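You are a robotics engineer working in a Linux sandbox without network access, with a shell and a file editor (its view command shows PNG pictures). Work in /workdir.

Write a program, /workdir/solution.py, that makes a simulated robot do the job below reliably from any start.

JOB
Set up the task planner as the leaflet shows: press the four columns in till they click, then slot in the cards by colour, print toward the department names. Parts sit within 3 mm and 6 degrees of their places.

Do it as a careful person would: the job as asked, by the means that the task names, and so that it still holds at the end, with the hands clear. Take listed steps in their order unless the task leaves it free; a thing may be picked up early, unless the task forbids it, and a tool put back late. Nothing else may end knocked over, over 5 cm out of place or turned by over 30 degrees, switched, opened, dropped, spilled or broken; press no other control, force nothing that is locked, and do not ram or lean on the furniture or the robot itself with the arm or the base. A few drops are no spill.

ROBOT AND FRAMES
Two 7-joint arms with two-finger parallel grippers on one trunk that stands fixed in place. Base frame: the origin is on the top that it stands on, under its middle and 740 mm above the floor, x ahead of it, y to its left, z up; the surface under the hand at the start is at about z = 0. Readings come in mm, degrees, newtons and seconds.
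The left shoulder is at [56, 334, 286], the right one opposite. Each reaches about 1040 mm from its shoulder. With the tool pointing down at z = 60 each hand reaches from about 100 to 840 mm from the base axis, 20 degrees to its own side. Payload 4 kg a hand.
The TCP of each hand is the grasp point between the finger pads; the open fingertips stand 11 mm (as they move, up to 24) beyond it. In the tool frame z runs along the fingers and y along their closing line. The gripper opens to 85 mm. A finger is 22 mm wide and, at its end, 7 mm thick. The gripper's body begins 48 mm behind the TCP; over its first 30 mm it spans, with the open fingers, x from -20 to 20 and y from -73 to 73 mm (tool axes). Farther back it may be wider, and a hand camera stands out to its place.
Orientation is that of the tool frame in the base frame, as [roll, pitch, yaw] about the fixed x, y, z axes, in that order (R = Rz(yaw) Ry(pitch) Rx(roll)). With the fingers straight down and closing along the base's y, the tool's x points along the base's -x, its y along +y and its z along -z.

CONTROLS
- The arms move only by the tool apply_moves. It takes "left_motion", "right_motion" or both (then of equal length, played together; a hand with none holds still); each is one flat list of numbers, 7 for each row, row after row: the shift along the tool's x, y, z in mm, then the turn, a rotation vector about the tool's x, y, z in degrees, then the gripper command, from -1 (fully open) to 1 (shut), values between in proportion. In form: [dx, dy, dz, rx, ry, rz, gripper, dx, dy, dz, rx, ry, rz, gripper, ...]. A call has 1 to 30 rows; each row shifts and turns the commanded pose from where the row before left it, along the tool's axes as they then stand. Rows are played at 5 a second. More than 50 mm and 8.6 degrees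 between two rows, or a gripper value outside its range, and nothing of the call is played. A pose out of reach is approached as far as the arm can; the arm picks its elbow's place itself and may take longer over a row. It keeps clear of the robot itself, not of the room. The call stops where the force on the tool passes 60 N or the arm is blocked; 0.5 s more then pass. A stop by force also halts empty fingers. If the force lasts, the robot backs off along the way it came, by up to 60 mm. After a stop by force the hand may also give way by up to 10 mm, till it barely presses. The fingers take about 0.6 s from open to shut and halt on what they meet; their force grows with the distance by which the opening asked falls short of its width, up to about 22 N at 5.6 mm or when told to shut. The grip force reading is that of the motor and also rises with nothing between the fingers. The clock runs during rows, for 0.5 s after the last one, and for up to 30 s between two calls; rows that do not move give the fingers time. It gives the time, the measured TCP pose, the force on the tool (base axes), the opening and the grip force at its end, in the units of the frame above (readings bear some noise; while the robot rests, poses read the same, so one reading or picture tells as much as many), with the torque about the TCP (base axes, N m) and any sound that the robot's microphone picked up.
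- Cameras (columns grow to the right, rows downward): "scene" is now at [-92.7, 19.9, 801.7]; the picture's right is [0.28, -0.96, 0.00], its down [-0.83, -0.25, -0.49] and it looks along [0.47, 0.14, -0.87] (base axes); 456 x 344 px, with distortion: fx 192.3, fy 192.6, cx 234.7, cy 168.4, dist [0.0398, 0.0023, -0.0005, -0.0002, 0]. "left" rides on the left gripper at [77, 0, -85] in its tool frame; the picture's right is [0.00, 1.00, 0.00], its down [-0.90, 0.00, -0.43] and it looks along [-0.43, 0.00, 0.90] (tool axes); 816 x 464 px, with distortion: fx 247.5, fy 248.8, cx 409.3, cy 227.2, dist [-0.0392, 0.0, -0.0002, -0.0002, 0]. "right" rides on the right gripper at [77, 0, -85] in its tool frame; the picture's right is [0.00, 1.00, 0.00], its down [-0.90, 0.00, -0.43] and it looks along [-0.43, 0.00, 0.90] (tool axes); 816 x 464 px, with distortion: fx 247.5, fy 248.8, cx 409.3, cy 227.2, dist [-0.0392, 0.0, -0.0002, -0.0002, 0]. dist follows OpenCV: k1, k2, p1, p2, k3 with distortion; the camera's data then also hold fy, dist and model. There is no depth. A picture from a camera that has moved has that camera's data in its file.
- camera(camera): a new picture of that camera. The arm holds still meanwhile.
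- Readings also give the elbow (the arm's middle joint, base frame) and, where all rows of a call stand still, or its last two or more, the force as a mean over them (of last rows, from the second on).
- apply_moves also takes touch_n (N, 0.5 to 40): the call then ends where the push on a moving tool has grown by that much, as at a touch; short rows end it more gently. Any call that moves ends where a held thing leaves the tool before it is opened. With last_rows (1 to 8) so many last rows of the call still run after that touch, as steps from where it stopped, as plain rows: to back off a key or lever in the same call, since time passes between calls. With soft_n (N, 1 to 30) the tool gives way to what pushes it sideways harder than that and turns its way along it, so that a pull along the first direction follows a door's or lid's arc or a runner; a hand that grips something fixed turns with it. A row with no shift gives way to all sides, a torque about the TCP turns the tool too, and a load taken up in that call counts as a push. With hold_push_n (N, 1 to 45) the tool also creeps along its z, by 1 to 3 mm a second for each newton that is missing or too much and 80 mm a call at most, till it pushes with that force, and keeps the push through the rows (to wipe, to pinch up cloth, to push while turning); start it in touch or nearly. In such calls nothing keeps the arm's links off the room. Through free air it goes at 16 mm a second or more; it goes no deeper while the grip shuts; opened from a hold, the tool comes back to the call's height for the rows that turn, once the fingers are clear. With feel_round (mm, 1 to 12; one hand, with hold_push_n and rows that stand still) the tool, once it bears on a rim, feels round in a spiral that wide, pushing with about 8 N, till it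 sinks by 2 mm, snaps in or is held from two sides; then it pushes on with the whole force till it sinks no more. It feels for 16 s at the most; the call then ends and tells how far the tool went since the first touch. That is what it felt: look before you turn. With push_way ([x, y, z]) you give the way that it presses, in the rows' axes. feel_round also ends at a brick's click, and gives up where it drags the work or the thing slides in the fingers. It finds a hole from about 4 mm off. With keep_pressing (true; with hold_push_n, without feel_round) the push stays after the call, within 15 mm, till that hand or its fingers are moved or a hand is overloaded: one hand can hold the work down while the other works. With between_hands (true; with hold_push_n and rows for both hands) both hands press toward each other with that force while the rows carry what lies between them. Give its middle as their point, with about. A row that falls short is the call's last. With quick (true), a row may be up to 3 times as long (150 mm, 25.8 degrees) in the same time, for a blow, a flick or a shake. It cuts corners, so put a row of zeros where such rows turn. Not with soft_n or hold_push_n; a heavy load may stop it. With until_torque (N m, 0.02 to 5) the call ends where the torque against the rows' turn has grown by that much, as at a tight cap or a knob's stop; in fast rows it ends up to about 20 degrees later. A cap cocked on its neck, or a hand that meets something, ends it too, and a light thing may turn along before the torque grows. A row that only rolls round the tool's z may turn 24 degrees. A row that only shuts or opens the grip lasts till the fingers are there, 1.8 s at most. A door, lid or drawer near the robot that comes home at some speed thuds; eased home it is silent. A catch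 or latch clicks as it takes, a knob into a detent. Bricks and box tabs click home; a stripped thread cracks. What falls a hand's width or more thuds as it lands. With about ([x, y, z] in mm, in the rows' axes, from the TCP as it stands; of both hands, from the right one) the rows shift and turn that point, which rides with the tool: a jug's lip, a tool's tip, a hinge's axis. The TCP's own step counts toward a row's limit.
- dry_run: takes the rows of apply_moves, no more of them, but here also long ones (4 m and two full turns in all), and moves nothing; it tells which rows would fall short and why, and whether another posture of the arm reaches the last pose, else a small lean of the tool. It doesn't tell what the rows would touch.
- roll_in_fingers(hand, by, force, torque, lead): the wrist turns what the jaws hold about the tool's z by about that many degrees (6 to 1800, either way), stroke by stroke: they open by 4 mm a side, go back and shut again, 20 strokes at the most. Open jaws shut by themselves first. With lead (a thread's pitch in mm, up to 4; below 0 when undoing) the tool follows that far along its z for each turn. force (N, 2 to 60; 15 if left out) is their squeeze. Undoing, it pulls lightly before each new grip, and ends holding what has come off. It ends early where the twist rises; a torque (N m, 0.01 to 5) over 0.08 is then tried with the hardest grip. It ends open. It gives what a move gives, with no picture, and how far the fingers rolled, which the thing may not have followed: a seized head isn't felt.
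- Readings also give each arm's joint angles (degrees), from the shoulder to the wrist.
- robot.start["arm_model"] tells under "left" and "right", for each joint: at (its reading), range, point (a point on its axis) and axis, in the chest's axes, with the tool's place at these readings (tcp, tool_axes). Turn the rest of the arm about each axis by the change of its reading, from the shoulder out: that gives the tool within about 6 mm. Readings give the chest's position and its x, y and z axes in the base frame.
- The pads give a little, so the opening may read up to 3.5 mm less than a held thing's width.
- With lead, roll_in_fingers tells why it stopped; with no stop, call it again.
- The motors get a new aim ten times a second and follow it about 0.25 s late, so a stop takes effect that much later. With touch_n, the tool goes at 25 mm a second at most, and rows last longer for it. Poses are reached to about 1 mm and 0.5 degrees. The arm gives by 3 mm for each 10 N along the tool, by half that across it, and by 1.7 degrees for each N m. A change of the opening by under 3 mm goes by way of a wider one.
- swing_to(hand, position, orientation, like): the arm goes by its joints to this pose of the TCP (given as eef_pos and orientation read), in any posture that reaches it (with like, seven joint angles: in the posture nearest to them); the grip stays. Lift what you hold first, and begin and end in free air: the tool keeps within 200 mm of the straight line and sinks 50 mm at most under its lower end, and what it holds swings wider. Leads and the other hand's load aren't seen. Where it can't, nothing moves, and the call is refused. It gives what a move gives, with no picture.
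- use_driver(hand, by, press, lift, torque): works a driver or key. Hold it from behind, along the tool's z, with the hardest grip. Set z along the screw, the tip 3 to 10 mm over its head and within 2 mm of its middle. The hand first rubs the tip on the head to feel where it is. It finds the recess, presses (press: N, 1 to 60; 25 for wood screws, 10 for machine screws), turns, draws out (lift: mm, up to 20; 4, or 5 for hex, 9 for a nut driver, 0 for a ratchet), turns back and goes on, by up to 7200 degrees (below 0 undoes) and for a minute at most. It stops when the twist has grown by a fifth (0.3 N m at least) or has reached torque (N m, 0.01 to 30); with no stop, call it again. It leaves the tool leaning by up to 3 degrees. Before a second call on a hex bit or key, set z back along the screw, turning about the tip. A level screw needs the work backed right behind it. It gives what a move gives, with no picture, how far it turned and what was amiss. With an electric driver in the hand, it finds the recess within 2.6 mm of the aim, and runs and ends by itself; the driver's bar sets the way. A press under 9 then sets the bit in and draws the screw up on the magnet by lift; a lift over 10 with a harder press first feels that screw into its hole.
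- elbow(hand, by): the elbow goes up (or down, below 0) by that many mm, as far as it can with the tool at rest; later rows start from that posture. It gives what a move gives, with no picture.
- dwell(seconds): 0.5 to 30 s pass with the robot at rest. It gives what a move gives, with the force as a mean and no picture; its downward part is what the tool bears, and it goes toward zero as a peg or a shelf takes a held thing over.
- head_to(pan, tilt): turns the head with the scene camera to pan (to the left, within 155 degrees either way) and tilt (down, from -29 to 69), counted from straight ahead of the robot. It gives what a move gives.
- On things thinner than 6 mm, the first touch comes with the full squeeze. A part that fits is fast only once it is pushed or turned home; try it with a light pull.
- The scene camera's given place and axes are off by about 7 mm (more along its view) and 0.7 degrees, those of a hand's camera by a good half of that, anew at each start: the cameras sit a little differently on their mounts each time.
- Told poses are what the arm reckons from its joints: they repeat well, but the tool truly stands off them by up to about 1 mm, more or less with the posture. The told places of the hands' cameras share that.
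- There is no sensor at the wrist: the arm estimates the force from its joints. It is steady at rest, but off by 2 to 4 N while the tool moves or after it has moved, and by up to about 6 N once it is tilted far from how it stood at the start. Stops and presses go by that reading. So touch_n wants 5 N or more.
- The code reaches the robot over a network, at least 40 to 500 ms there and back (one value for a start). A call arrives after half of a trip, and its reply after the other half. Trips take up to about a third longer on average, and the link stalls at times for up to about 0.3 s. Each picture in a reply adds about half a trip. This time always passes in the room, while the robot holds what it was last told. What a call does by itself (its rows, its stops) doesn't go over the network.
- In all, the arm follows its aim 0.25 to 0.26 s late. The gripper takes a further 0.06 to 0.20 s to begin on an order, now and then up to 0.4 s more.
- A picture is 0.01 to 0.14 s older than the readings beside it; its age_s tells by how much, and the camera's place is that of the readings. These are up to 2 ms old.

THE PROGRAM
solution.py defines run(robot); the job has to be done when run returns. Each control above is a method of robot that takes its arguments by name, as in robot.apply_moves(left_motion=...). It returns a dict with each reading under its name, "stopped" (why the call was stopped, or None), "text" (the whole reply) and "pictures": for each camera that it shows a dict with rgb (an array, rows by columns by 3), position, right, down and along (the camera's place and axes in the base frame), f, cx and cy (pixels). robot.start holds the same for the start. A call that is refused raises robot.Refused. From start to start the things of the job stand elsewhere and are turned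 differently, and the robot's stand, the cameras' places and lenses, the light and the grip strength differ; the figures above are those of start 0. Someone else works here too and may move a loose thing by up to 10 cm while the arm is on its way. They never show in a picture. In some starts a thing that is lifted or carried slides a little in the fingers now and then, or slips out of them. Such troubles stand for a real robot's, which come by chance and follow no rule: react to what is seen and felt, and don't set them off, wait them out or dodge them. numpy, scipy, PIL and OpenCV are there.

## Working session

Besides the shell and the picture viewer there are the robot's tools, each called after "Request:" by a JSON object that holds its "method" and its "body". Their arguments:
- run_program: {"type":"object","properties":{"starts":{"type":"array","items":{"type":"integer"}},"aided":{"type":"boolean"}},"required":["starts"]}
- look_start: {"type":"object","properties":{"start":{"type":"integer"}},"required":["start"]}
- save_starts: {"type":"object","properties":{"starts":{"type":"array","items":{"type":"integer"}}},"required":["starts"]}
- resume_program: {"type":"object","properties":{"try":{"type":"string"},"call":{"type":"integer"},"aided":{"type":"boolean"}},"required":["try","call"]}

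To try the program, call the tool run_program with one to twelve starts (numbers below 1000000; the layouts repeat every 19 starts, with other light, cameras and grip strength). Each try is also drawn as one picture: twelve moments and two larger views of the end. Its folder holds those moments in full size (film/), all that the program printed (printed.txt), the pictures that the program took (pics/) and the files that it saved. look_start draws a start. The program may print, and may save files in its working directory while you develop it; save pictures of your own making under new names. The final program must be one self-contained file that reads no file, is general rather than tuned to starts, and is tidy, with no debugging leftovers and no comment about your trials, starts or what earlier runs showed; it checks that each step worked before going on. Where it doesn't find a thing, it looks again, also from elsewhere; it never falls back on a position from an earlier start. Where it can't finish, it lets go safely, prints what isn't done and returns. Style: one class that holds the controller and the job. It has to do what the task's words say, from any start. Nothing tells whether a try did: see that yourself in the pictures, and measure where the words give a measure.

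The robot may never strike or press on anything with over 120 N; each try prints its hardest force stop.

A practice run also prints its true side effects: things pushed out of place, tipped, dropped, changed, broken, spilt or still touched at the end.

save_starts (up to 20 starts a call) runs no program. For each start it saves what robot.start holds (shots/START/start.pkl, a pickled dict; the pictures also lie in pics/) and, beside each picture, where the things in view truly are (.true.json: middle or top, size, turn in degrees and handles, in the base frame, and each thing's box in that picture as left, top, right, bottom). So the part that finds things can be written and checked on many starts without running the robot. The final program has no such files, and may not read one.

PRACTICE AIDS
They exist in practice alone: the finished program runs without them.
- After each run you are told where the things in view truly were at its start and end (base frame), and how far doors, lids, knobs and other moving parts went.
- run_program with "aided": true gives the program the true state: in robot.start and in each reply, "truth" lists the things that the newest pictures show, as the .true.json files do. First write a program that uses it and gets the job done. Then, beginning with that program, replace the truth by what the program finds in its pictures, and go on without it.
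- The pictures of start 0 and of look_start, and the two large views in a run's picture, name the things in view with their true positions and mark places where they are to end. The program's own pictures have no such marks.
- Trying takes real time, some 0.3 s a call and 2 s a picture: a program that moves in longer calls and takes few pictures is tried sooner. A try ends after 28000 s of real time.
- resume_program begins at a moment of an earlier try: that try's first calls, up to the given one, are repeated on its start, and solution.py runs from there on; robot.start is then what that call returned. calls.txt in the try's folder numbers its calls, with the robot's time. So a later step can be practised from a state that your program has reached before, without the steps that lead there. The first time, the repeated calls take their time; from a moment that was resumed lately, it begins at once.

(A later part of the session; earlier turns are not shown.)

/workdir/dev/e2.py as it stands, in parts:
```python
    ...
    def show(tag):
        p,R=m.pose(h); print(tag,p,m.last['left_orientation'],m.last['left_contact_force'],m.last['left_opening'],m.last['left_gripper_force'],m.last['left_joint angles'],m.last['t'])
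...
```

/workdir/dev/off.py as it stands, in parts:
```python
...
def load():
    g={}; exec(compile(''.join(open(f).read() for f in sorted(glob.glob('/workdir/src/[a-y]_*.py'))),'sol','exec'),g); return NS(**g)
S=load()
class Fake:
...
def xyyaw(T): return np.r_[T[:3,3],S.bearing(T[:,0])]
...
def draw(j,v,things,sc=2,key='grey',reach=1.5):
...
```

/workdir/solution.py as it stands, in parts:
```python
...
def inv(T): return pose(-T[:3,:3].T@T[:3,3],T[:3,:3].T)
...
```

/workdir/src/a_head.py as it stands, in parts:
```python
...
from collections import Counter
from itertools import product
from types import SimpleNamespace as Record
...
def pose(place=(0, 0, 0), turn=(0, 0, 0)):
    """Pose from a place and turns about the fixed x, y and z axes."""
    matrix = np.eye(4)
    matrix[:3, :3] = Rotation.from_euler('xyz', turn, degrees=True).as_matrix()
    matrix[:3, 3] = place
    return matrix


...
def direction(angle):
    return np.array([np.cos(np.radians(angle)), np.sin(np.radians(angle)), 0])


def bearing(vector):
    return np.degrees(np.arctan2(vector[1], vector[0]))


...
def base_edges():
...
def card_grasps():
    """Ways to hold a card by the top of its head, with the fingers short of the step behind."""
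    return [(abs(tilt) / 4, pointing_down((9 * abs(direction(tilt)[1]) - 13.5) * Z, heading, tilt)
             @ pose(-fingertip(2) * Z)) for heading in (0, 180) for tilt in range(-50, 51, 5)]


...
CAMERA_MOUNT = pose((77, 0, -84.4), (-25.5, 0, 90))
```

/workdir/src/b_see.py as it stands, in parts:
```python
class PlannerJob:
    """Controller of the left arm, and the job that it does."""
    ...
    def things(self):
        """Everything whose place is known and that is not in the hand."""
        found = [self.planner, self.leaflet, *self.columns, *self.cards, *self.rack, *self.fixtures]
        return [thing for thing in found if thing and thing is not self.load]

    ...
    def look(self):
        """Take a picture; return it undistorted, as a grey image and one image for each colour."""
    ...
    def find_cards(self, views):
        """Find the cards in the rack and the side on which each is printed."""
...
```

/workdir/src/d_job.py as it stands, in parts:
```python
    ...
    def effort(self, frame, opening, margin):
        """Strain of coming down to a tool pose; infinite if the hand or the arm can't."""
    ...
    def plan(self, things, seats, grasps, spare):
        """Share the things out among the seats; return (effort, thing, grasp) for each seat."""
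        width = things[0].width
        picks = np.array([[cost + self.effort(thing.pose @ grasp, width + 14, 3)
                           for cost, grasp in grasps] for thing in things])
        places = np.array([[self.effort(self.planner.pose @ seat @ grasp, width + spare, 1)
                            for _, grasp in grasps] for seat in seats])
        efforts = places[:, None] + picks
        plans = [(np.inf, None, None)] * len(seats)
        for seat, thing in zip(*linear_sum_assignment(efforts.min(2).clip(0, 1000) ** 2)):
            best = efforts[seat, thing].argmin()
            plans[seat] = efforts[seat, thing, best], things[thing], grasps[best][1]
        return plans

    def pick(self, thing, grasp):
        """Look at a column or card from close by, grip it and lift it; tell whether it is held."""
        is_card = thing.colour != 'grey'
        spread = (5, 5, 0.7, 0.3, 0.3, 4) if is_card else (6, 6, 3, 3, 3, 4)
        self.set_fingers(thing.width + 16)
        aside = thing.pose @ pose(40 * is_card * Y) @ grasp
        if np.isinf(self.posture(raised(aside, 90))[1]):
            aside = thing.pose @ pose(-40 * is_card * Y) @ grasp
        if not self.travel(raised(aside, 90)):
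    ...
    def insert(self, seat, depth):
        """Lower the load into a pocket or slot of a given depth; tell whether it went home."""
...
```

```bash
cat /tmp/bash_jobs.1000/1a7110e76288/stdout /tmp/bash_jobs.1000/1a7110e76288/stderr
```

```text
0 p3 r158 h-90 t25 y9 e9 | p2 r409 h90 t0 y9 e3 | p1 r249 h90 t5 y9 e5 | p0 r319 h-90 t0 y9 e5 19
     h180 t0 e3|h180 t0 e3|h180 t0 e2|h180 t0 e0|h0 t0 e4|h0 t0 e5|h180 t0 e4|h180 t-5 e5|h180 t0 e5|h0 t0 e4|h0 t0 e4|h0 t15 e7|h180 t0 e5|h0 t5 e5|h0 t20 e7 23
1 p3 r237 h-90 t10 y9 e6 | p2 r436 h90 t0 y9 e3 | p1 r260 h90 t5 y9 e4 | p0 r362 h-90 t0 y9 e5 17
     h180 t0 e2|h180 t0 e2|h180 t0 e1|h180 t0 e0|h180 t0 e4|h180 t0 e4|h180 t0 e3|h180 t0 e2|h180 t0 e4|h180 t0 e4|h0 t0 e4|h180 t0 e5|h0 t0 e3|h0 t0 e4|h0 t10 e5 24
2 p3 r147 h-90 t35 y26 e18 | p2 r386 h-90 t0 y9 e5 | p1 r347 h-90 t0 y9 e5 | p0 r144 h90 t30 y9 e10 19
     h180 t0 e0|h180 t0 e0|h180 t0 e0|h180 t0 e0|h180 t0 e2|h180 t0 e2|h180 t0 e2|h180 t0 e2|h180 t0 e2|h180 t0 e2|h180 t0 e2|h180 t0 e2|h180 t0 e3|h180 t0 e2|h180 t0 e2 23
3 p3 r172 h90 t25 y9 e6 | p2 r283 h90 t0 y9 e4 | p1 r323 h-90 t0 y9 e5 | p0 r385 h-90 t0 y9 e6 15
     h180 t0 e0|h180 t0 e0|h180 t0 e0|h180 t0 e0|h180 t0 e2|h180 t0 e2|h180 t0 e2|h180 t0 e2|h180 t0 e3|h180 t0 e2|h180 t0 e2|h180 t0 e2|h180 t15 e7|h180 t0 e2|h180 t0 e2 29
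4 p3 r480 h90 t35 y9 e9 | p2 r561 h90 t25 y9 e8 | p1 r686 h90 t0 y9 e2 | p0 r577 h90 t0 y9 e2 20
     h180 t-35 e24|h0 t0 e5|h0 t10 e2|h0 t25 e6|h0 t0 e2|h0 t0 e2|h0 t10 e4|h0 t20 e17|h0 t-5 e5|h0 t0 e2|h0 t5 e9|h0 t20 e10|h180 t20 e10|h0 t10 e4|h0 t20 e9 20
5 p3 r116 h90 t-35 y26 e24 | p2 r189 h90 t20 y9 e11 | p1 r356 h-90 t0 y9 e5 | p0 r322 h-90 t0 y9 e5 14
     h180 t0 e0|h180 t0 e0|h180 t0 e0|h180 t0 e0|h180 t0 e2|h180 t0 e2|h180 t0 e2|h180 t0 e2|h180 t0 e2|h180 t0 e2|h180 t0 e2|h180 t0 e2|h180 t0 e2|h180 t0 e2|h180 t0 e2 26
6 p1 r209 h-90 t10 y9 e6 | p0 r355 h-90 t0 y9 e6 | p2 r428 h90 t0 y9 e2 | p3 r271 h90 t0 y9 e3 19
     h180 t0 e2|h180 t0 e2|h180 t0 e0|h180 t0 e0|h180 t0 e4|h180 t0 e3|h180 t0 e2|h180 t0 e2|h180 t0 e3|h180 t0 e3|h180 t0 e2|h180 t0 e2|h180 t0 e3|h180 t0 e2|h180 t0 e2 24
7 p2 r229 h-90 t10 y9 e6 | p3 r370 h-90 t0 y9 e6 | p1 r321 h90 t0 y9 e2 | p0 r496 h90 t5 y9 e4 19
     h180 t10 e3|h180 t0 e0|h180 t0 e0|h180 t0 e0|h180 t5 e4|h180 t0 e2|h180 t0 e2|h180 t0 e2|h180 t0 e2|h180 t0 e2|h180 t0 e2|h180 t0 e2|h180 t0 e2|h180 t0 e2|h180 t0 e2 30
8 p3 r160 h90 t25 y9 e6 | p2 r397 h90 t0 y9 e3 | p1 r358 h90 t0 y9 e5 | p0 r245 h90 t10 y9 e5 29
     h0 t0 e4|h0 t0 e4|h0 t0 e4|h0 t15 e6|h0 t0 e5|h0 t0 e5|h180 t0 e5|h0 t10 e8|h180 t0 e6|h0 t0 e4|h180 t0 e5|h0 t10 e7|h180 t0 e5|h180 t0 e4|h180 t-5 e5 22
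9 p0 r153 h-90 t25 y9 e9 | p1 r366 h-90 t0 y9 e7 | p2 r411 h90 t5 y9 e3 | p3 r289 h90 t10 y9 e6 16
     h0 t0 e3|h180 t0 e2|h180 t0 e3|h0 t20 e6|h180 t0 e5|h180 t0 e3|h180 t0 e2|h180 t0 e6|h180 t0 e4|h180 t0 e3|h180 t0 e2|h180 t0 e3|h180 t0 e4|h180 t0 e2|h180 t0 e2 23
10 p0 r172 h-90 t20 y9 e8 | p2 r390 h90 t0 y9 e2 | p3 r332 h90 t0 y9 e3 20
     h180 t0 e0|h180 t0 e0|h180 t0 e0|h180 t0 e0|h180 t0 e2|h180 t0 e2|h180 t0 e2|h180 t0 e2|h180 t0 e4|h180 t0 e2|h180 t0 e2|h180 t0 e2|h180 t20 e8|h180 t0 e2|h180 t0 e2 33
11 p3 r150 h90 t-30 y9 e16 | p2 r215 h90 t25 y9 e9 | p1 r378 h90 t0 y9 e4 | p0 r414 h-90 t0 y9 e5 21
     h180 t0 e0|h180 t0 e0|h180 t0 e0|h180 t0 e0|h180 t0 e2|h180 t0 e2|h180 t0 e2|h180 t0 e2|h180 t0 e2|h180 t0 e2|h180 t0 e2|h180 t0 e2|h180 t0 e2|h180 t0 e2|h180 t0 e2 34
12 p2 r162 h-90 t30 y9 e14 | p1 r365 h-90 t0 y9 e5 | p3 r221 h90 t-5 y9 e11 | p0 r396 h90 t0 y9 e5 20
     h180 t0 e0|h180 t0 e0|h180 t-5 e1|h180 t-5 e1|h180 t0 e2|h180 t0 e2|h180 t0 e2|h180 t0 e2|h180 t0 e2|h180 t0 e2|h180 t0 e2|h180 t0 e2|h180 t0 e2|h180 t0 e2|h180 t0 e2 26
13 p3 r129 h90 t30 y9 e19 | p2 r361 h-90 t0 y9 e6 | p1 r320 h-90 t5 y9 e6 | p0 r305 h-90 t5 y9 e7 14
     h180 t0 e0|h180 t0 e0|h180 t0 e0|h180 t0 e0|h180 t0 e3|h180 t0 e2|h180 t0 e2|h180 t0 e2|h180 t20 e9|h180 t10 e4|h180 t0 e2|h180 t0 e2|FAIL(0, 0)|h180 t5 e3|h180 t0 e2 29
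14 p0 r361 h-90 t-5 y9 e6 | p1 r426 h90 t0 y9 e4 | p2 r218 h90 t15 y9 e6 | p3 r179 h90 t20 y9 e8 20
     h180 t0 e0|h180 t0 e0|h180 t0 e0|h180 t0 e0|h180 t0 e2|h180 t0 e2|h180 t0 e2|h180 t0 e2|h180 t0 e2|h180 t0 e2|h180 t0 e2|h180 t0 e2|h180 t0 e2|h180 t0 e2|h180 t0 e2 25
15 p1 r363 h-90 t5 y9 e5 | p2 r284 h-90 t0 y9 e5 | p3 r268 h90 t5 y9 e3 15
     h180 t0 e0|h180 t0 e0|h180 t0 e0|h180 t0 e0|h180 t15 e7|h180 t0 e3|h180 t0 e2|h180 t0 e2|h180 t20 e11|h180 t10 e5|h180 t0 e2|h180 t0 e2|FAIL(0, 0)|h180 t5 e3|h180 t0 e2 26
16 p2 r212 h-90 t5 y26 e11 | p3 r352 h-90 t0 y9 e5 | p1 r438 h90 t0 y9 e4 | p0 r239 h90 t10 y9 e5 19
     h180 t5 e1|h180 t0 e0|h180 t0 e0|h180 t0 e0|h180 t5 e3|h180 t0 e2|h180 t0 e2|h180 t0 e2|h180 t0 e2|h180 t0 e2|h180 t0 e2|h180 t0 e2|h180 t0 e2|h180 t0 e2|h180 t0 e2 24
17 p3 r173 h-90 t20 y9 e8 | p2 r370 h90 t0 y9 e3 | p1 r315 h-90 t0 y9 e5 | p0 r221 h-90 t5 y9 e9 25
     h180 t0 e3|h180 t0 e3|h180 t0 e2|h180 t0 e1|h180 t0 e5|h180 t0 e5|h180 t0 e5|h180 t-5 e6|h180 t0 e5|h0 t0 e5|h0 t0 e5|h0 t15 e8|h180 t0 e5|h180 t0 e6|h0 t15 e9 24
18 p2 r160 h90 t30 y9 e8 | p1 r421 h90 t0 y9 e5 | p0 r362 h-90 t0 y9 e5 | p3 r274 h90 t0 y9 e3 20
     h180 t0 e0|h180 t0 e0|h180 t0 e0|h180 t0 e0|h180 t0 e2|h180 t0 e2|h180 t0 e2|h180 t0 e2|h180 t0 e2|h180 t0 e2|h180 t0 e2|h180 t0 e2|h180 t0 e2|h180 t0 e2|h180 t0 e2 26
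```

```bash
cd /workdir && python3 - <<'E'
s=open('src/d_job.py').read()
a=s.index("        width = things[0].width\n"); b=s.index("    def pick(self")
s=s[:a]+'''        width, grasps = things[0].width, sorted(grasps, key=lambda grasp: grasp[0])

        @cache
        def picking(thing, way):
            return grasps[way][0] + self.effort(things[thing].pose @ grasps[way][1], width + 14, 3)

        @cache
        def placing(seat, way):
            return self.effort(self.planner.pose @ seats[seat] @ grasps[way][1], width + spare, 1)

        efforts = np.full((len(seats), len(things)), np.inf)
        ways = np.zeros(efforts.shape, int)
        for (seat, thing), (way, (cost, _)) in product(np.ndindex(efforts.shape), enumerate(grasps)):
            least = efforts[seat, thing]
            if cost < least and picking(thing, way) < least:
                if picking(thing, way) + placing(seat, way) < least:
                    efforts[seat, thing], ways[seat, thing] = picking(thing, way) + placing(seat, way), way
        plans = [(np.inf, None, None)] * len(seats)
        for seat, thing in zip(*linear_sum_assignment(efforts.clip(0, 1000) ** 2)):
            plans[seat] = efforts[seat, thing], things[thing], grasps[ways[seat, thing]][1]
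        return plans

'''+s[b:]
open('src/d_job.py','w').write(s)
s=open('src/a_head.py').read()
s=s.replace("from itertools","from functools import cache\nfrom itertools").replace("(9 * abs(direction(tilt)[1]) - 13.5)","(11.7 * abs(direction(tilt)[1]) - 13.5)")
open('src/a_head.py','w').write(s)
E
cat > src/z_dev.py <<'E'


# ---- dev logging
import pickle as _pk, time as _tm, traceback as _tb
np.set_printoptions(suppress=True, precision=1, linewidth=250)
_LOG = []; _REC = []
def _fmt(a):
    if isinstance(a, np.ndarray) and a.shape == (4, 4):
        return str(np.r_[a[:3, 3], Rotation.from_matrix(a[:3, :3]).as_euler('xyz', degrees=True)])
    return f'{a:.2f}' if isinstance(a, float) else str(a)
def _log(*a): _LOG.append(' '.join(map(_fmt, a)))
class _Proxy:
    def __init__(s, r): s.r = r; s.start = r.start; s.Refused = r.Refused; s.n = 0
    def __getattr__(s, name):
        def f(**k):
            s.n += 1
            try: r = getattr(s.r, name)(**k)
            except s.Refused as e:
                _log(f'#{s.n}', name, 'REFUSED', str(e)[:300]); _REC.append((name, k, str(e))); raise
            _REC.append((name, k, {a: ({c: {x: y for x, y in p.items() if x != 'rgb'} for c, p in b.items()} if a == 'pictures' else b) for a, b in r.items()}))
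            if 't' in r and 'left_eef_pos' in r:
                _log(f'#{s.n}', name[:5], len(k.get('left_motion', [])) // 7, k.get('touch_n', ''), 't', r['t'], np.r_[r['left_eef_pos']], 'F', np.r_[r['left_contact_force']], 'o', r['left_opening'],
                     ('J ' + str(np.round(r['left_joint angles']).astype(int))) if name == 'swing_to' else '', ('HEARD ' + str(r['heard'])) if r.get('heard') else '', ('STOP ' + str(r['stopped'])[:110]) if r['stopped'] else '')
            else: _log(f'#{s.n}', name, r['text'][:200] if name == 'dry_run' else '')
            return r
        return f
def _wrap(name, show):
    f = getattr(PlannerJob, name)
    def g(self, *a, **k):
        before = a[0].pose if name == 'fit' else None
        if not show and name != 'fit': _log('>', name)
        r = f(self, *a, **k)
        if name == 'fit': _log('   fit', 'planner' if a[0] is self.planner else a[0].colour, float(r), inv(before) @ a[0].pose)
        elif show: _log('<', name, *show(self, a, r))
        return r
    setattr(PlannerJob, name, g)
PlannerJob.log = staticmethod(_log)
for _n in ('fit', 'locate_cards', 'locate_columns', 'locate_planner', 'put_back', 'release'): _wrap(_n, None)
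for _n in ('pick', 'insert', 'find_base'): _wrap(_n, lambda s, a, r: [r])
_wrap('calibrate', lambda s, a, r: [r, inv(CAMERA_MOUNT) @ s.mount, s.planner.pose])
_wrap('find_leaflet', lambda s, a, r: [r, s.leaflet and s.leaflet.pose])
_wrap('read_leaflet', lambda s, a, r: [' '.join(''.join(s.pattern.get((p, r), '-')[0] for p in range(4)) for r in (3, 2, 1, 0))])
_wrap('find_cards', lambda s, a, r: [len(s.cards), ' '.join(f'{c.colour[0]}{bearing(c.pose[:, 0]):.0f}' for c in s.cards)])
_wrap('find_columns', lambda s, a, r: [r, *(c.pose for c in s.columns)])
_wrap('look_holding', lambda s, a, r: [inv(s.load.in_hand)])
def run(robot):
    job = PlannerJob(_Proxy(robot)); t = _tm.time()
    try: job.run()
    except Exception: print(_tb.format_exc()[-900:])
    print('real', round(_tm.time() - t), 'sim', job.reading['t'], 'calls', job.robot.n, dict(Counter(job.sounds)))
    open('log.txt', 'w').write('\n'.join(_LOG) + '\n'); _pk.dump((robot.start, _REC), open('rec.pkl', 'wb'))
E
cat > mk.sh <<'E'
cat src/[a-y]_*.py src/z_dev.py > solution.py; python3 -m pyflakes solution.py 2>/dev/null; python3 -c "import ast;ast.parse(open('solution.py').read())"; wc -l solution.py
E
sh mk.sh; timeout 500 python3 -u t22.py 13 15 4
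```

```text
1077 solution.py
13 p3 r129 h90 t30 y9 e19 | p2 r361 h-90 t0 y9 e6 | p1 r320 h-90 t5 y9 e6 | p0 r305 h-90 t5 y9 e7 2
     h180 t0 e0|h180 t0 e0|h180 t0 e0|h180 t0 e0|h180 t0 e3|h180 t0 e2|h180 t0 e2|h180 t0 e2|h180 t25 e8|h180 t10 e4|h180 t0 e2|h180 t0 e2|h180 t30 e12|h180 t5 e3|h180 t0 e2 12
15 p1 r363 h-90 t5 y9 e5 | p2 r284 h-90 t0 y9 e5 | p3 r268 h90 t5 y9 e3 3
     h180 t0 e0|h180 t0 e0|h180 t0 e0|h180 t0 e0|h180 t15 e6|h180 t0 e3|h180 t0 e2|h180 t0 e2|h180 t25 e9|h180 t10 e5|h180 t0 e2|h180 t0 e2|h180 t30 e13|h180 t5 e3|h180 t0 e2 11
4 p3 r480 h90 t35 y9 e9 | p2 r561 h90 t25 y9 e8 | p1 r686 h90 t0 y9 e2 | p0 r577 h90 t0 y9 e2 2
     h0 t0 e0|h0 t0 e5|h0 t10 e2|h0 t25 e6|h0 t0 e2|h0 t0 e2|h0 t10 e4|h0 t30 e12|h0 t-5 e5|h0 t0 e2|h0 t5 e8|h0 t25 e8|h180 t20 e10|h0 t10 e4|h180 t-40 e21 14
```

Request:
{"method": "run_program", "body": {"starts": [0]}}

```text
start 0: the program ran to its end; ended at 224 s after 86 calls; force stops 0; side effects: none; picture: runs/011_start0/film.png
truly, at the start (base frame, mm): planner base middle [286.0, 140.0, 8.0], turned 170.0 degrees; red planner card middle [296.0, -151.0, 36.0], turned -96.0 degrees; yellow planner card middle [224.0, -215.0, 36.0], turned -96.0 degrees; blue planner card middle [369.0, -88.0, 36.0], turned -96.0 degrees; green planner card middle [257.0, -218.0, 36.0], turned -96.0 degrees; red planner card middle [238.0, -75.0, 36.0], turned -96.0 degrees; red planner card middle [329.0, -155.0, 36.0], turned -96.0 degrees; green planner card middle [355.0, -228.0, 36.0], turned -96.0 degrees; yellow planner card middle [270.0, -79.0, 36.0], turned -96.0 degrees; yellow planner card middle [289.0, -221.0, 36.0], turned -96.0 degrees; blue planner card middle [231.0, -145.0, 36.0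], turned -96.0 degrees; green planner card middle [362.0, -158.0, 36.0], turned -96.0 degrees; green planner card middle [303.0, -82.0, 36.0], turned -96.0 degrees; blue planner card middle [322.0, -224.0, 36.0], turned -96.0 degrees; yellow planner card middle [264.0, -148.0, 36.0], turned -96.0 degrees; red planner card middle [336.0, -85.0, 36.0], turned -96.0 degrees
truly, at the end (base frame, mm): planner base middle [286.0, 140.0, 8.0], turned 170.0 degrees; red planner card middle [296.0, -151.0, 36.0], turned -96.0 degrees; yellow planner card middle [224.0, -215.0, 36.0], turned -96.0 degrees; blue planner card middle [369.0, -88.0, 36.0], turned -96.0 degrees; green planner card middle [257.0, -218.0, 36.0], turned -96.0 degrees; red planner card middle [238.0, -75.0, 36.0], turned -96.0 degrees; red planner card middle [329.0, -155.0, 36.0], turned -96.0 degrees; green planner card middle [355.0, -228.0, 36.0], turned -96.0 degrees; yellow planner card middle [270.0, -79.0, 36.0], turned -96.0 degrees; yellow planner card middle [289.0, -221.0, 36.0], turned -96.0 degrees; blue planner card middle [231.0, -145.0, 36.0], turned -96.0 degrees; green planner card middle [362.0, -158.0, 36.0], turned -96.0 degrees; green planner card middle [303.0, -82.0, 36.0], turned -96.0 degrees; blue planner card middle [322.0, -224.0, 36.0], turned -96.0 degrees; yellow planner card middle [264.0, -148.0, 36.0], turned -96.0 degrees; red planner card middle [336.0, -85.0, 36.0], turned -96.0 degrees
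Stopped: the leaflet and the cards in the rack do not tally
0 of 4 columns and 0 of 15 cards
real 153 sim 224.3 calls 86 {}
```

```bash
cd /workdir && wc -l src/*; grep -v "^   fit\|camera\|apply" runs/011_start0/log.txt | cut -c1-200; grep "fit" runs/011_start0/log.txt | sed -n '1,12p;25,42p' | cut -c1-120
```

```text
  235 src/a_head.py
  348 src/b_see.py
  175 src/c_move.py
  268 src/d_job.py
   51 src/z_dev.py
 1077 total
#1 swing 0  t 2.00 [444.3 313.2 292.1] F [ 0.1 -0.6  0.5] o 85.30 J [-43  22 -63  95  20  76 156]  
#2 swing 0  t 6.60 [444.3 313.3 292.2] F [-0.1 -0.5  0.6] o 85.30 J [-43  22 -63  95  20  76 156]  
#4 swing 0  t 12.40 [289.6 704.9 258.2] F [ 0.3 -0.6  0.7] o 85.30 J [-92  29 -52  90  24  73 127]  
#7 swing 0  t 17.50 [290.  535.7 258. ] F [0.6 0.3 0.7] o 85.30 J [-52   4 -10 112   1  64 131]  
#10 swing 0  t 22.20 [290.5 365.1 257.7] F [0.  0.6 0.8] o 85.30 J [-19  -7  -9 122  -1  64 101]  
#13 swing 0  t 27.30 [290.8 195.  257.8] F [-0.2 -1.1  0.9] o 85.30 J [  7  -1 -23 118   0  64  61]  
#16 swing 0  t 32.10 [290.   24.7 257.5] F [-0.1 -0.9  1.3] o 85.30 J [ 45  14 -10 101   2  66  35]  
#19 swing 0  t 36.50 [ 290.4 -145.1  257.9] F [0.2 0.3 0.1] o 85.30 J [ 58  33 -11  71   6  77  22]  
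< find_base True
< find_leaflet True [489.  152.8  -0.   60.   -0.  -90. ]
#22 swing 0  t 43.50 [284.6 141.4 161.9] F [0.2 0.2 1.3] o 85.30 J [ 34  12 -10 124   6  46  42]  
#25 swing 0  t 50.90 [270.1 126.1 161.2] F [ 0.  -0.5  0.4] o 85.30 J [ 34  12 -10 124   0  46 -43]  
#28 swing 0  t 58.10 [285.3 110.6 161.1] F [ 1.  -1.4  0.4] o 85.30 J [  50   12    9  124   -6   42 -126]  
#31 swing 0  t 73.80 [300.3 125.8 160.9] F [ 0.2 -1.1  0.6] o 85.30 J [ 19  14 -28 124  13  42 125]  
< calibrate True [ 1.3  3.9 -4.1  0.  -0.  -0.1] [283.3 126.3  -0.    0.    0.  169.8]
< find_cards 15 r85 r84 r84 r86 y85 y85 y83 y86 g85 g85 g82 g87 b86 b85 b86
> locate_cards
#34 swing 0  t 92.10 [ 295.  -182.1  200.8] F [-1.1 -0.5  1. ] o 85.30 J [  89   45   48   71  -33   78 -127]  
#37 swing 0  t 99.30 [ 339.2 -155.7  198.1] F [ 0.6 -1.3  2.2] o 85.30 J [ 46  57  -8  43 -15 101 -47]  
#40 swing 0  t 106.30 [ 299.9 -122.   201.4] F [-0.3 -0.7  0.2] o 85.30 J [ 55  33 -11  82   6  66  28]  
#43 swing 0  t 111.80 [ 256.  -148.5  197.6] F [-0.6 -1.  -0.1] o 85.30 J [ 77  31 -12  95  44  58  74]  
< find_cards 14 r-95 r-95 r-96 r-95 y-93 y-94 y-97 y-96 g-94 g-95 g-96 g-94 b-97 b-96
#46 swing 0  t 119.60 [ 292.1 -122.9  200.9] F [-0.4 -0.7  1.3] o 85.30 J [ 57  33 -10  82   6  65   8]  
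#49 swing 0  t 125.60 [ 260.1 -162.8  197.6] F [ 0.6 -1.  -0.4] o 85.30 J [ 78  39 -11  80  38  73  63]  
#53 swing 0  t 140.30 [ 308.2 -181.9  236.1] F [ 0.1 -0.2  0.7] o 85.30 J [  94   54   77   66  -53   95 -136]  
#58 swing 0  t 151.70 [ 341.1 -141.1  240.4] F [ 0.8 -0.2  1.4] o 85.30 J [ 41  46  -8  57 -20  92 -61]  
< find_cards 14 r-94 r-96 r-96 r-95 y-94 y-95 y-97 y-97 g-95 g-96 g-96 g-95 b-97 b-96
#62 swing 0  t 163.70 [ 312.5 -124.9  201. ] F [-1.4 -0.4  1.4] o 85.30 J [ 54  34 -13  80   8  67  47]  
#65 swing 0  t 168.90 [ 261.9 -135.5  198.1] F [-0.3 -0.4  0.6] o 85.30 J [ 72  24 -12 106  47  43  88]  
#68 swing 0  t 182.60 [ 287.8 -180.1  200.8] F [ 0.2 -0.4  0. ] o 85.30 J [  74   39   15   71  -10   71 -125]  
#71 swing 0  t 189.50 [ 341.4 -151.5  197.9] F [1.2 1.5 1.6] o 85.30 J [ 44  54  -9  48 -16  97 -51]  
< find_cards 14 r-94 r-96 r-96 r-95 y-94 y-95 y-97 y-97 g-95 g-96 g-96 g-95 b-97 b-96
#74 swing 0  t 203.60 [459.1 103.4 229.8] F [-0.6 -0.1 -0.7] o 85.30 J [ 34  13 -12 119  49  34  97]  
< find_leaflet True [494.  156.3   0.   60.   -0.  -90. ]
< read_leaflet rybg rrgy ybgg b-yr
#77 swing 0  t 208.30 [494.6  94.5 201.6] F [-0.6 -0.9  0.5] o 85.30 J [ 38  23 -11 110  52  43  80]  
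< find_leaflet True [494.  156.3   0.   60.   -0.  -90. ]
< read_leaflet rybg rrgy ybgg b-yr
#80 swing 0  t 214.90 [440.  133.2 258.6] F [ 0.3 -0.4 -0.8] o 85.30 J [ 22   2 -13 124  28  24 137]  
< find_leaflet True [494.  156.3   0.   60.   -0.  -90. ]
< read_leaflet rybg rrgy ybgg b-yr
#83 swing 0  t 220.40 [407.4 105.5 287.1] F [ 0.  -0.4 -0.1] o 85.30 J [ 33   3 -18 118  39  45 104]  
< find_leaflet True [494.  156.3   0.   60.   -0.  -90. ]
< read_leaflet rybg rrgy ybgg b-yr
   fit planner 0.97 [-0.5 -0.1 -4.8 -0.   0.1 -0.2]
   fit planner 1.00 [ 0.9  0.3 -0.4 -0.1  0.1 -0.1]
   fit planner 0.98 [ 0.6 -2.5 -0.6  0.  -0.1 -0.1]
   fit planner 1.00 [ 2.8 -2.3 -0.5  0.2 -0.   0. ]
   fit planner 0.99 [ 3.4  0.  -0.3 -0.  -0.  -0.1]
   fit planner 0.99 [ 0. -0. -0.  0.  0. -0.]
   fit red 0.67 [-0.3  0.1  0.2 -0.   0.  -0.1]
   fit red 0.66 [ 0.  -0.6  0.2  0.  -0.   1. ]
   fit red 0.65 [-2.7 -0.6  0.3  0.   0.  -1. ]
   fit red 0.61 [-1.4 -0.6  0.3  0.   0.   0.3]
   fit yellow 0.53 [-0.1  0.1  0.2  0.   0.  -0.6]
   fit yellow 0.59 [-0.8 -0.9  0.3  0.   0.   0.5]
   fit red 0.65 [-0.1 -0.8  0.5  0.   0.   0.1]
   fit yellow 0.66 [ 0.2 -0.6  0.1  0.   0.   2.2]
   fit yellow 0.63 [ 0.  -0.8  0.1  0.   0.   1. ]
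   fit yellow 0.55 [-0.5 -0.6 -0.1  0.   0.  -0.2]
   fit yellow 0.46 [ 0.3 -0.9 -0.2  0.   0.  -0.5]
   fit green 0.47 [-0.4 -0.8  0.3  0.   0.   1.3]
   fit green 0.53 [-0.1 -0.9 -0.1 -0.   0.   0.5]
   fit green 0.57 [ 0.1  0.5  0.3  0.   0.  -0.8]
   fit green 0.54 [ 0.1 -0.6  0.2 -0.   0.   0.9]
   fit blue 0.63 [ 0.  -0.4  0.1 -0.   0.  -1.9]
   fit blue 0.63 [ 0.3 -0.7  0.2 -0.  -0.   0.6]
   fit red 0.50 [ 0.5  0.1 -0.   0.   0.   2.3]
   fit red 0.69 [-0.5 -0.1  0.8  0.   0.  -0.7]
   fit red 0.63 [ 0.  -0.1  0.8  0.   0.  -0.4]
   fit red 0.73 [-0.1 -0.6  1.   0.   0.  -0.2]
   fit yellow 0.63 [-0.4 -0.4  0.2  0.   0.   1.6]
   fit yellow 0.74 [ 0.1 -1.1  0.3  0.   0.   0.1]
   fit yellow 0.62 [-0.1 -0.2 -0.2  0.  -0.  -2.4]
```

```bash
cd /workdir && ls runs/011_start0/pics | head -8; cat >> dev/off.py <<'E'
import re,os
def run_dir(n): return sorted(glob.glob(f'/workdir/runs/{int(n):03d}_*'))[0] if str(n).isdigit() else '/workdir/runs/'+n
class Run:
    """recorded try: views by call number"""
    def __init__(s,n):
        s.d=run_dir(n); s.start,s.rec=pickle.load(open(s.d+'/rec.pkl','rb')); s.log=open(s.d+'/log.txt').read().split('\n'); s.j=S.PlannerJob(Fake(s.start))
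        s.cams=[i+1 for i,r in enumerate(s.rec) if r[0]=='camera']
        m=[l for l in s.log if l.startswith('< calibrate True')]
        if m:
            a=[np.array(x.split(),float) for x in re.findall(r'\[([^\]]*)\]',m[-1])]; s.j.mount=S.CAMERA_MOUNT@S.pose(a[0][:3],a[0][3:])
            s.j.planner=NS(pose=S.pose(a[1][:3],a[1][3:]),boxes=list(S.BASE_BOXES),edges=S.base_edges(),colour='grey')
        m=[l for l in s.log if l.startswith('< find_leaflet True')]
        if m: a=np.array(re.findall(r'\[([^\]]*)\]',m[-1])[0].split(),float); s.j.leaflet=NS(pose=S.pose(a[:3],a[3:]),boxes=[S.LEAFLET_BOX])
    def png(s,n): return sorted(glob.glob(f'{s.d}/pics/{n:03d}_*.png'))[0]
    def view(s,n):
        cam=s.rec[n-1][1]['camera']; p=dict(s.rec[n-1][2]['pictures'][cam]); p['rgb']=cv2.imread(s.png(n))[...,::-1].copy()
        s.j.reading=[r[2] for r in s.rec[:n] if isinstance(r[2],dict) and 'left_eef_pos' in r[2]][-1]; s.j.robot.pic=p; v=s.j.look(); v.rgb=p['rgb']; v.n=n; return v
    def line(s,n): return next(i for i,l in enumerate(s.log) if l.startswith(f'#{n} '))
    def cams_between(s,a,b): return [n for n in s.cams if a<s.line(n)<b]
    def find(s,t): return [i for i,l in enumerate(s.log) if l.startswith(t)]
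E
cat > t23.py <<'E'
import sys; sys.path.insert(0,'dev')
from off import *
r=Run(11); j=r.j; V=[r.view(n) for n in (36,39,42,45)]
j.find_cards(V); print([(c.colour,xyyaw(c.pose).round(1).tolist()) for c in j.cards])
ims=[np.hstack([cv2.resize(v.rgb[::-1,::-1,::-1],None,fx=2,fy=2,interpolation=cv2.INTER_CUBIC)[200:860,400:1250],draw(j,v,j.cards,2,'blue')[200:860,400:1250]]) for v in V]
cv2.imwrite('v/a.png',np.vstack(ims[:3]))
E
python3 t23.py
```

```text
000_left.json
000_left.png
000_right.json
000_right.png
000_scene.json
000_scene.png
008_left.json
008_left.pngTraceback (most recent call last):
  File "/workdir/t23.py", line 3, in <module>
    r=Run(11); j=r.j; V=[r.view(n) for n in (36,39,42,45)]
                         ~~~~~~^^^
  File "/workdir/dev/off.py", line 46, in view
    cam=s.rec[n-1][1]['camera']; p=dict(s.rec[n-1][2]['pictures'][cam]); p['rgb']=cv2.imread(s.png(n))[...,::-1].copy()
                                                                                             ~~~~~^^^
  File "/workdir/dev/off.py", line 44, in png
    def png(s,n): return sorted(glob.glob(f'{s.d}/pics/{n:03d}_*.png'))[0]
                         ~~~~~~~~~~~~~~~~~~~~~~~~~~~~~~~~~~~~~~~~~~~~~~^^^
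IndexError: list index out of range
```

View /workdir/v/a.png

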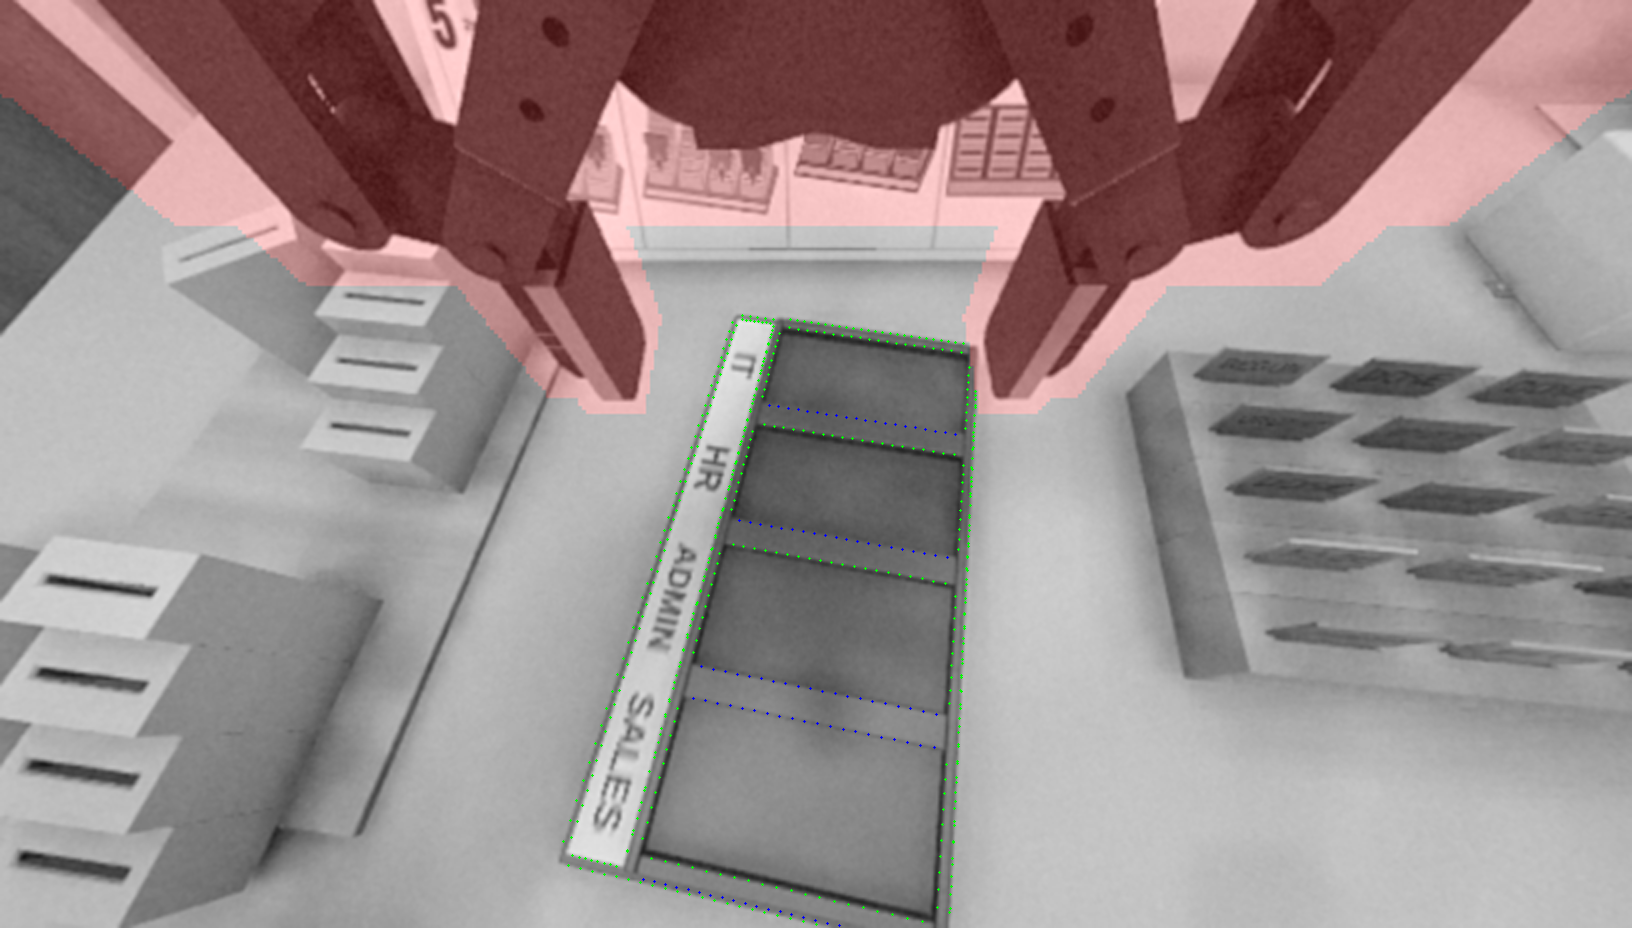

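```bash
cd /workdir && python3 - <<'E'
s=open('dev/off.py').read()
s=s.replace("def png(s,n): return sorted(glob.glob(f'{s.d}/pics/{n:03d}_*.png'))[0]","def png(s,n): return sorted((f for f in glob.glob(f'{s.d}/pics/*.png') if '/000_' not in f),key=lambda f:int(os.path.basename(f).split('_')[0]))[s.cams.index(n)-len(s.cams)]")
open('dev/off.py','w').write(s)
E
python3 t23.py; head -8 runs/011_start0/calls.txt
```

```text
[('red', [237.3, -75.4, 65.1, -94.1]), ('red', [336.5, -85.2, 65.3, -95.1]), ('red', [296.4, -151.8, 65.4, -95.9]), ('red', [329.6, -155.1, 65.5, -94.7]), ('yellow', [270.1, -78.6, 64.9, -94.2]), ('yellow', [263.6, -148.6, 64.7, -94.2]), ('yellow', [224.9, -215.8, 65.0, -96.0]), ('yellow', [290.7, -221.5, 64.9, -96.8]), ('green', [303.9, -82.4, 65.1, -93.8]), ('green', [362.6, -158.4, 65.0, -94.6]), ('green', [256.2, -218.6, 65.2, -95.8]), ('green', [355.6, -227.7, 65.2, -94.7]), ('blue', [368.8, -88.0, 65.1, -97.4]), ('blue', [322.7, -224.6, 65.1, -94.3])]
1 2.0 s swing_to
2 6.6 s swing_to
3 9.0 s apply_moves
4 12.4 s swing_to
5 13.6 s apply_moves
6 14.0 s camera
7 17.5 s swing_to
8 18.8 s apply_moves
```

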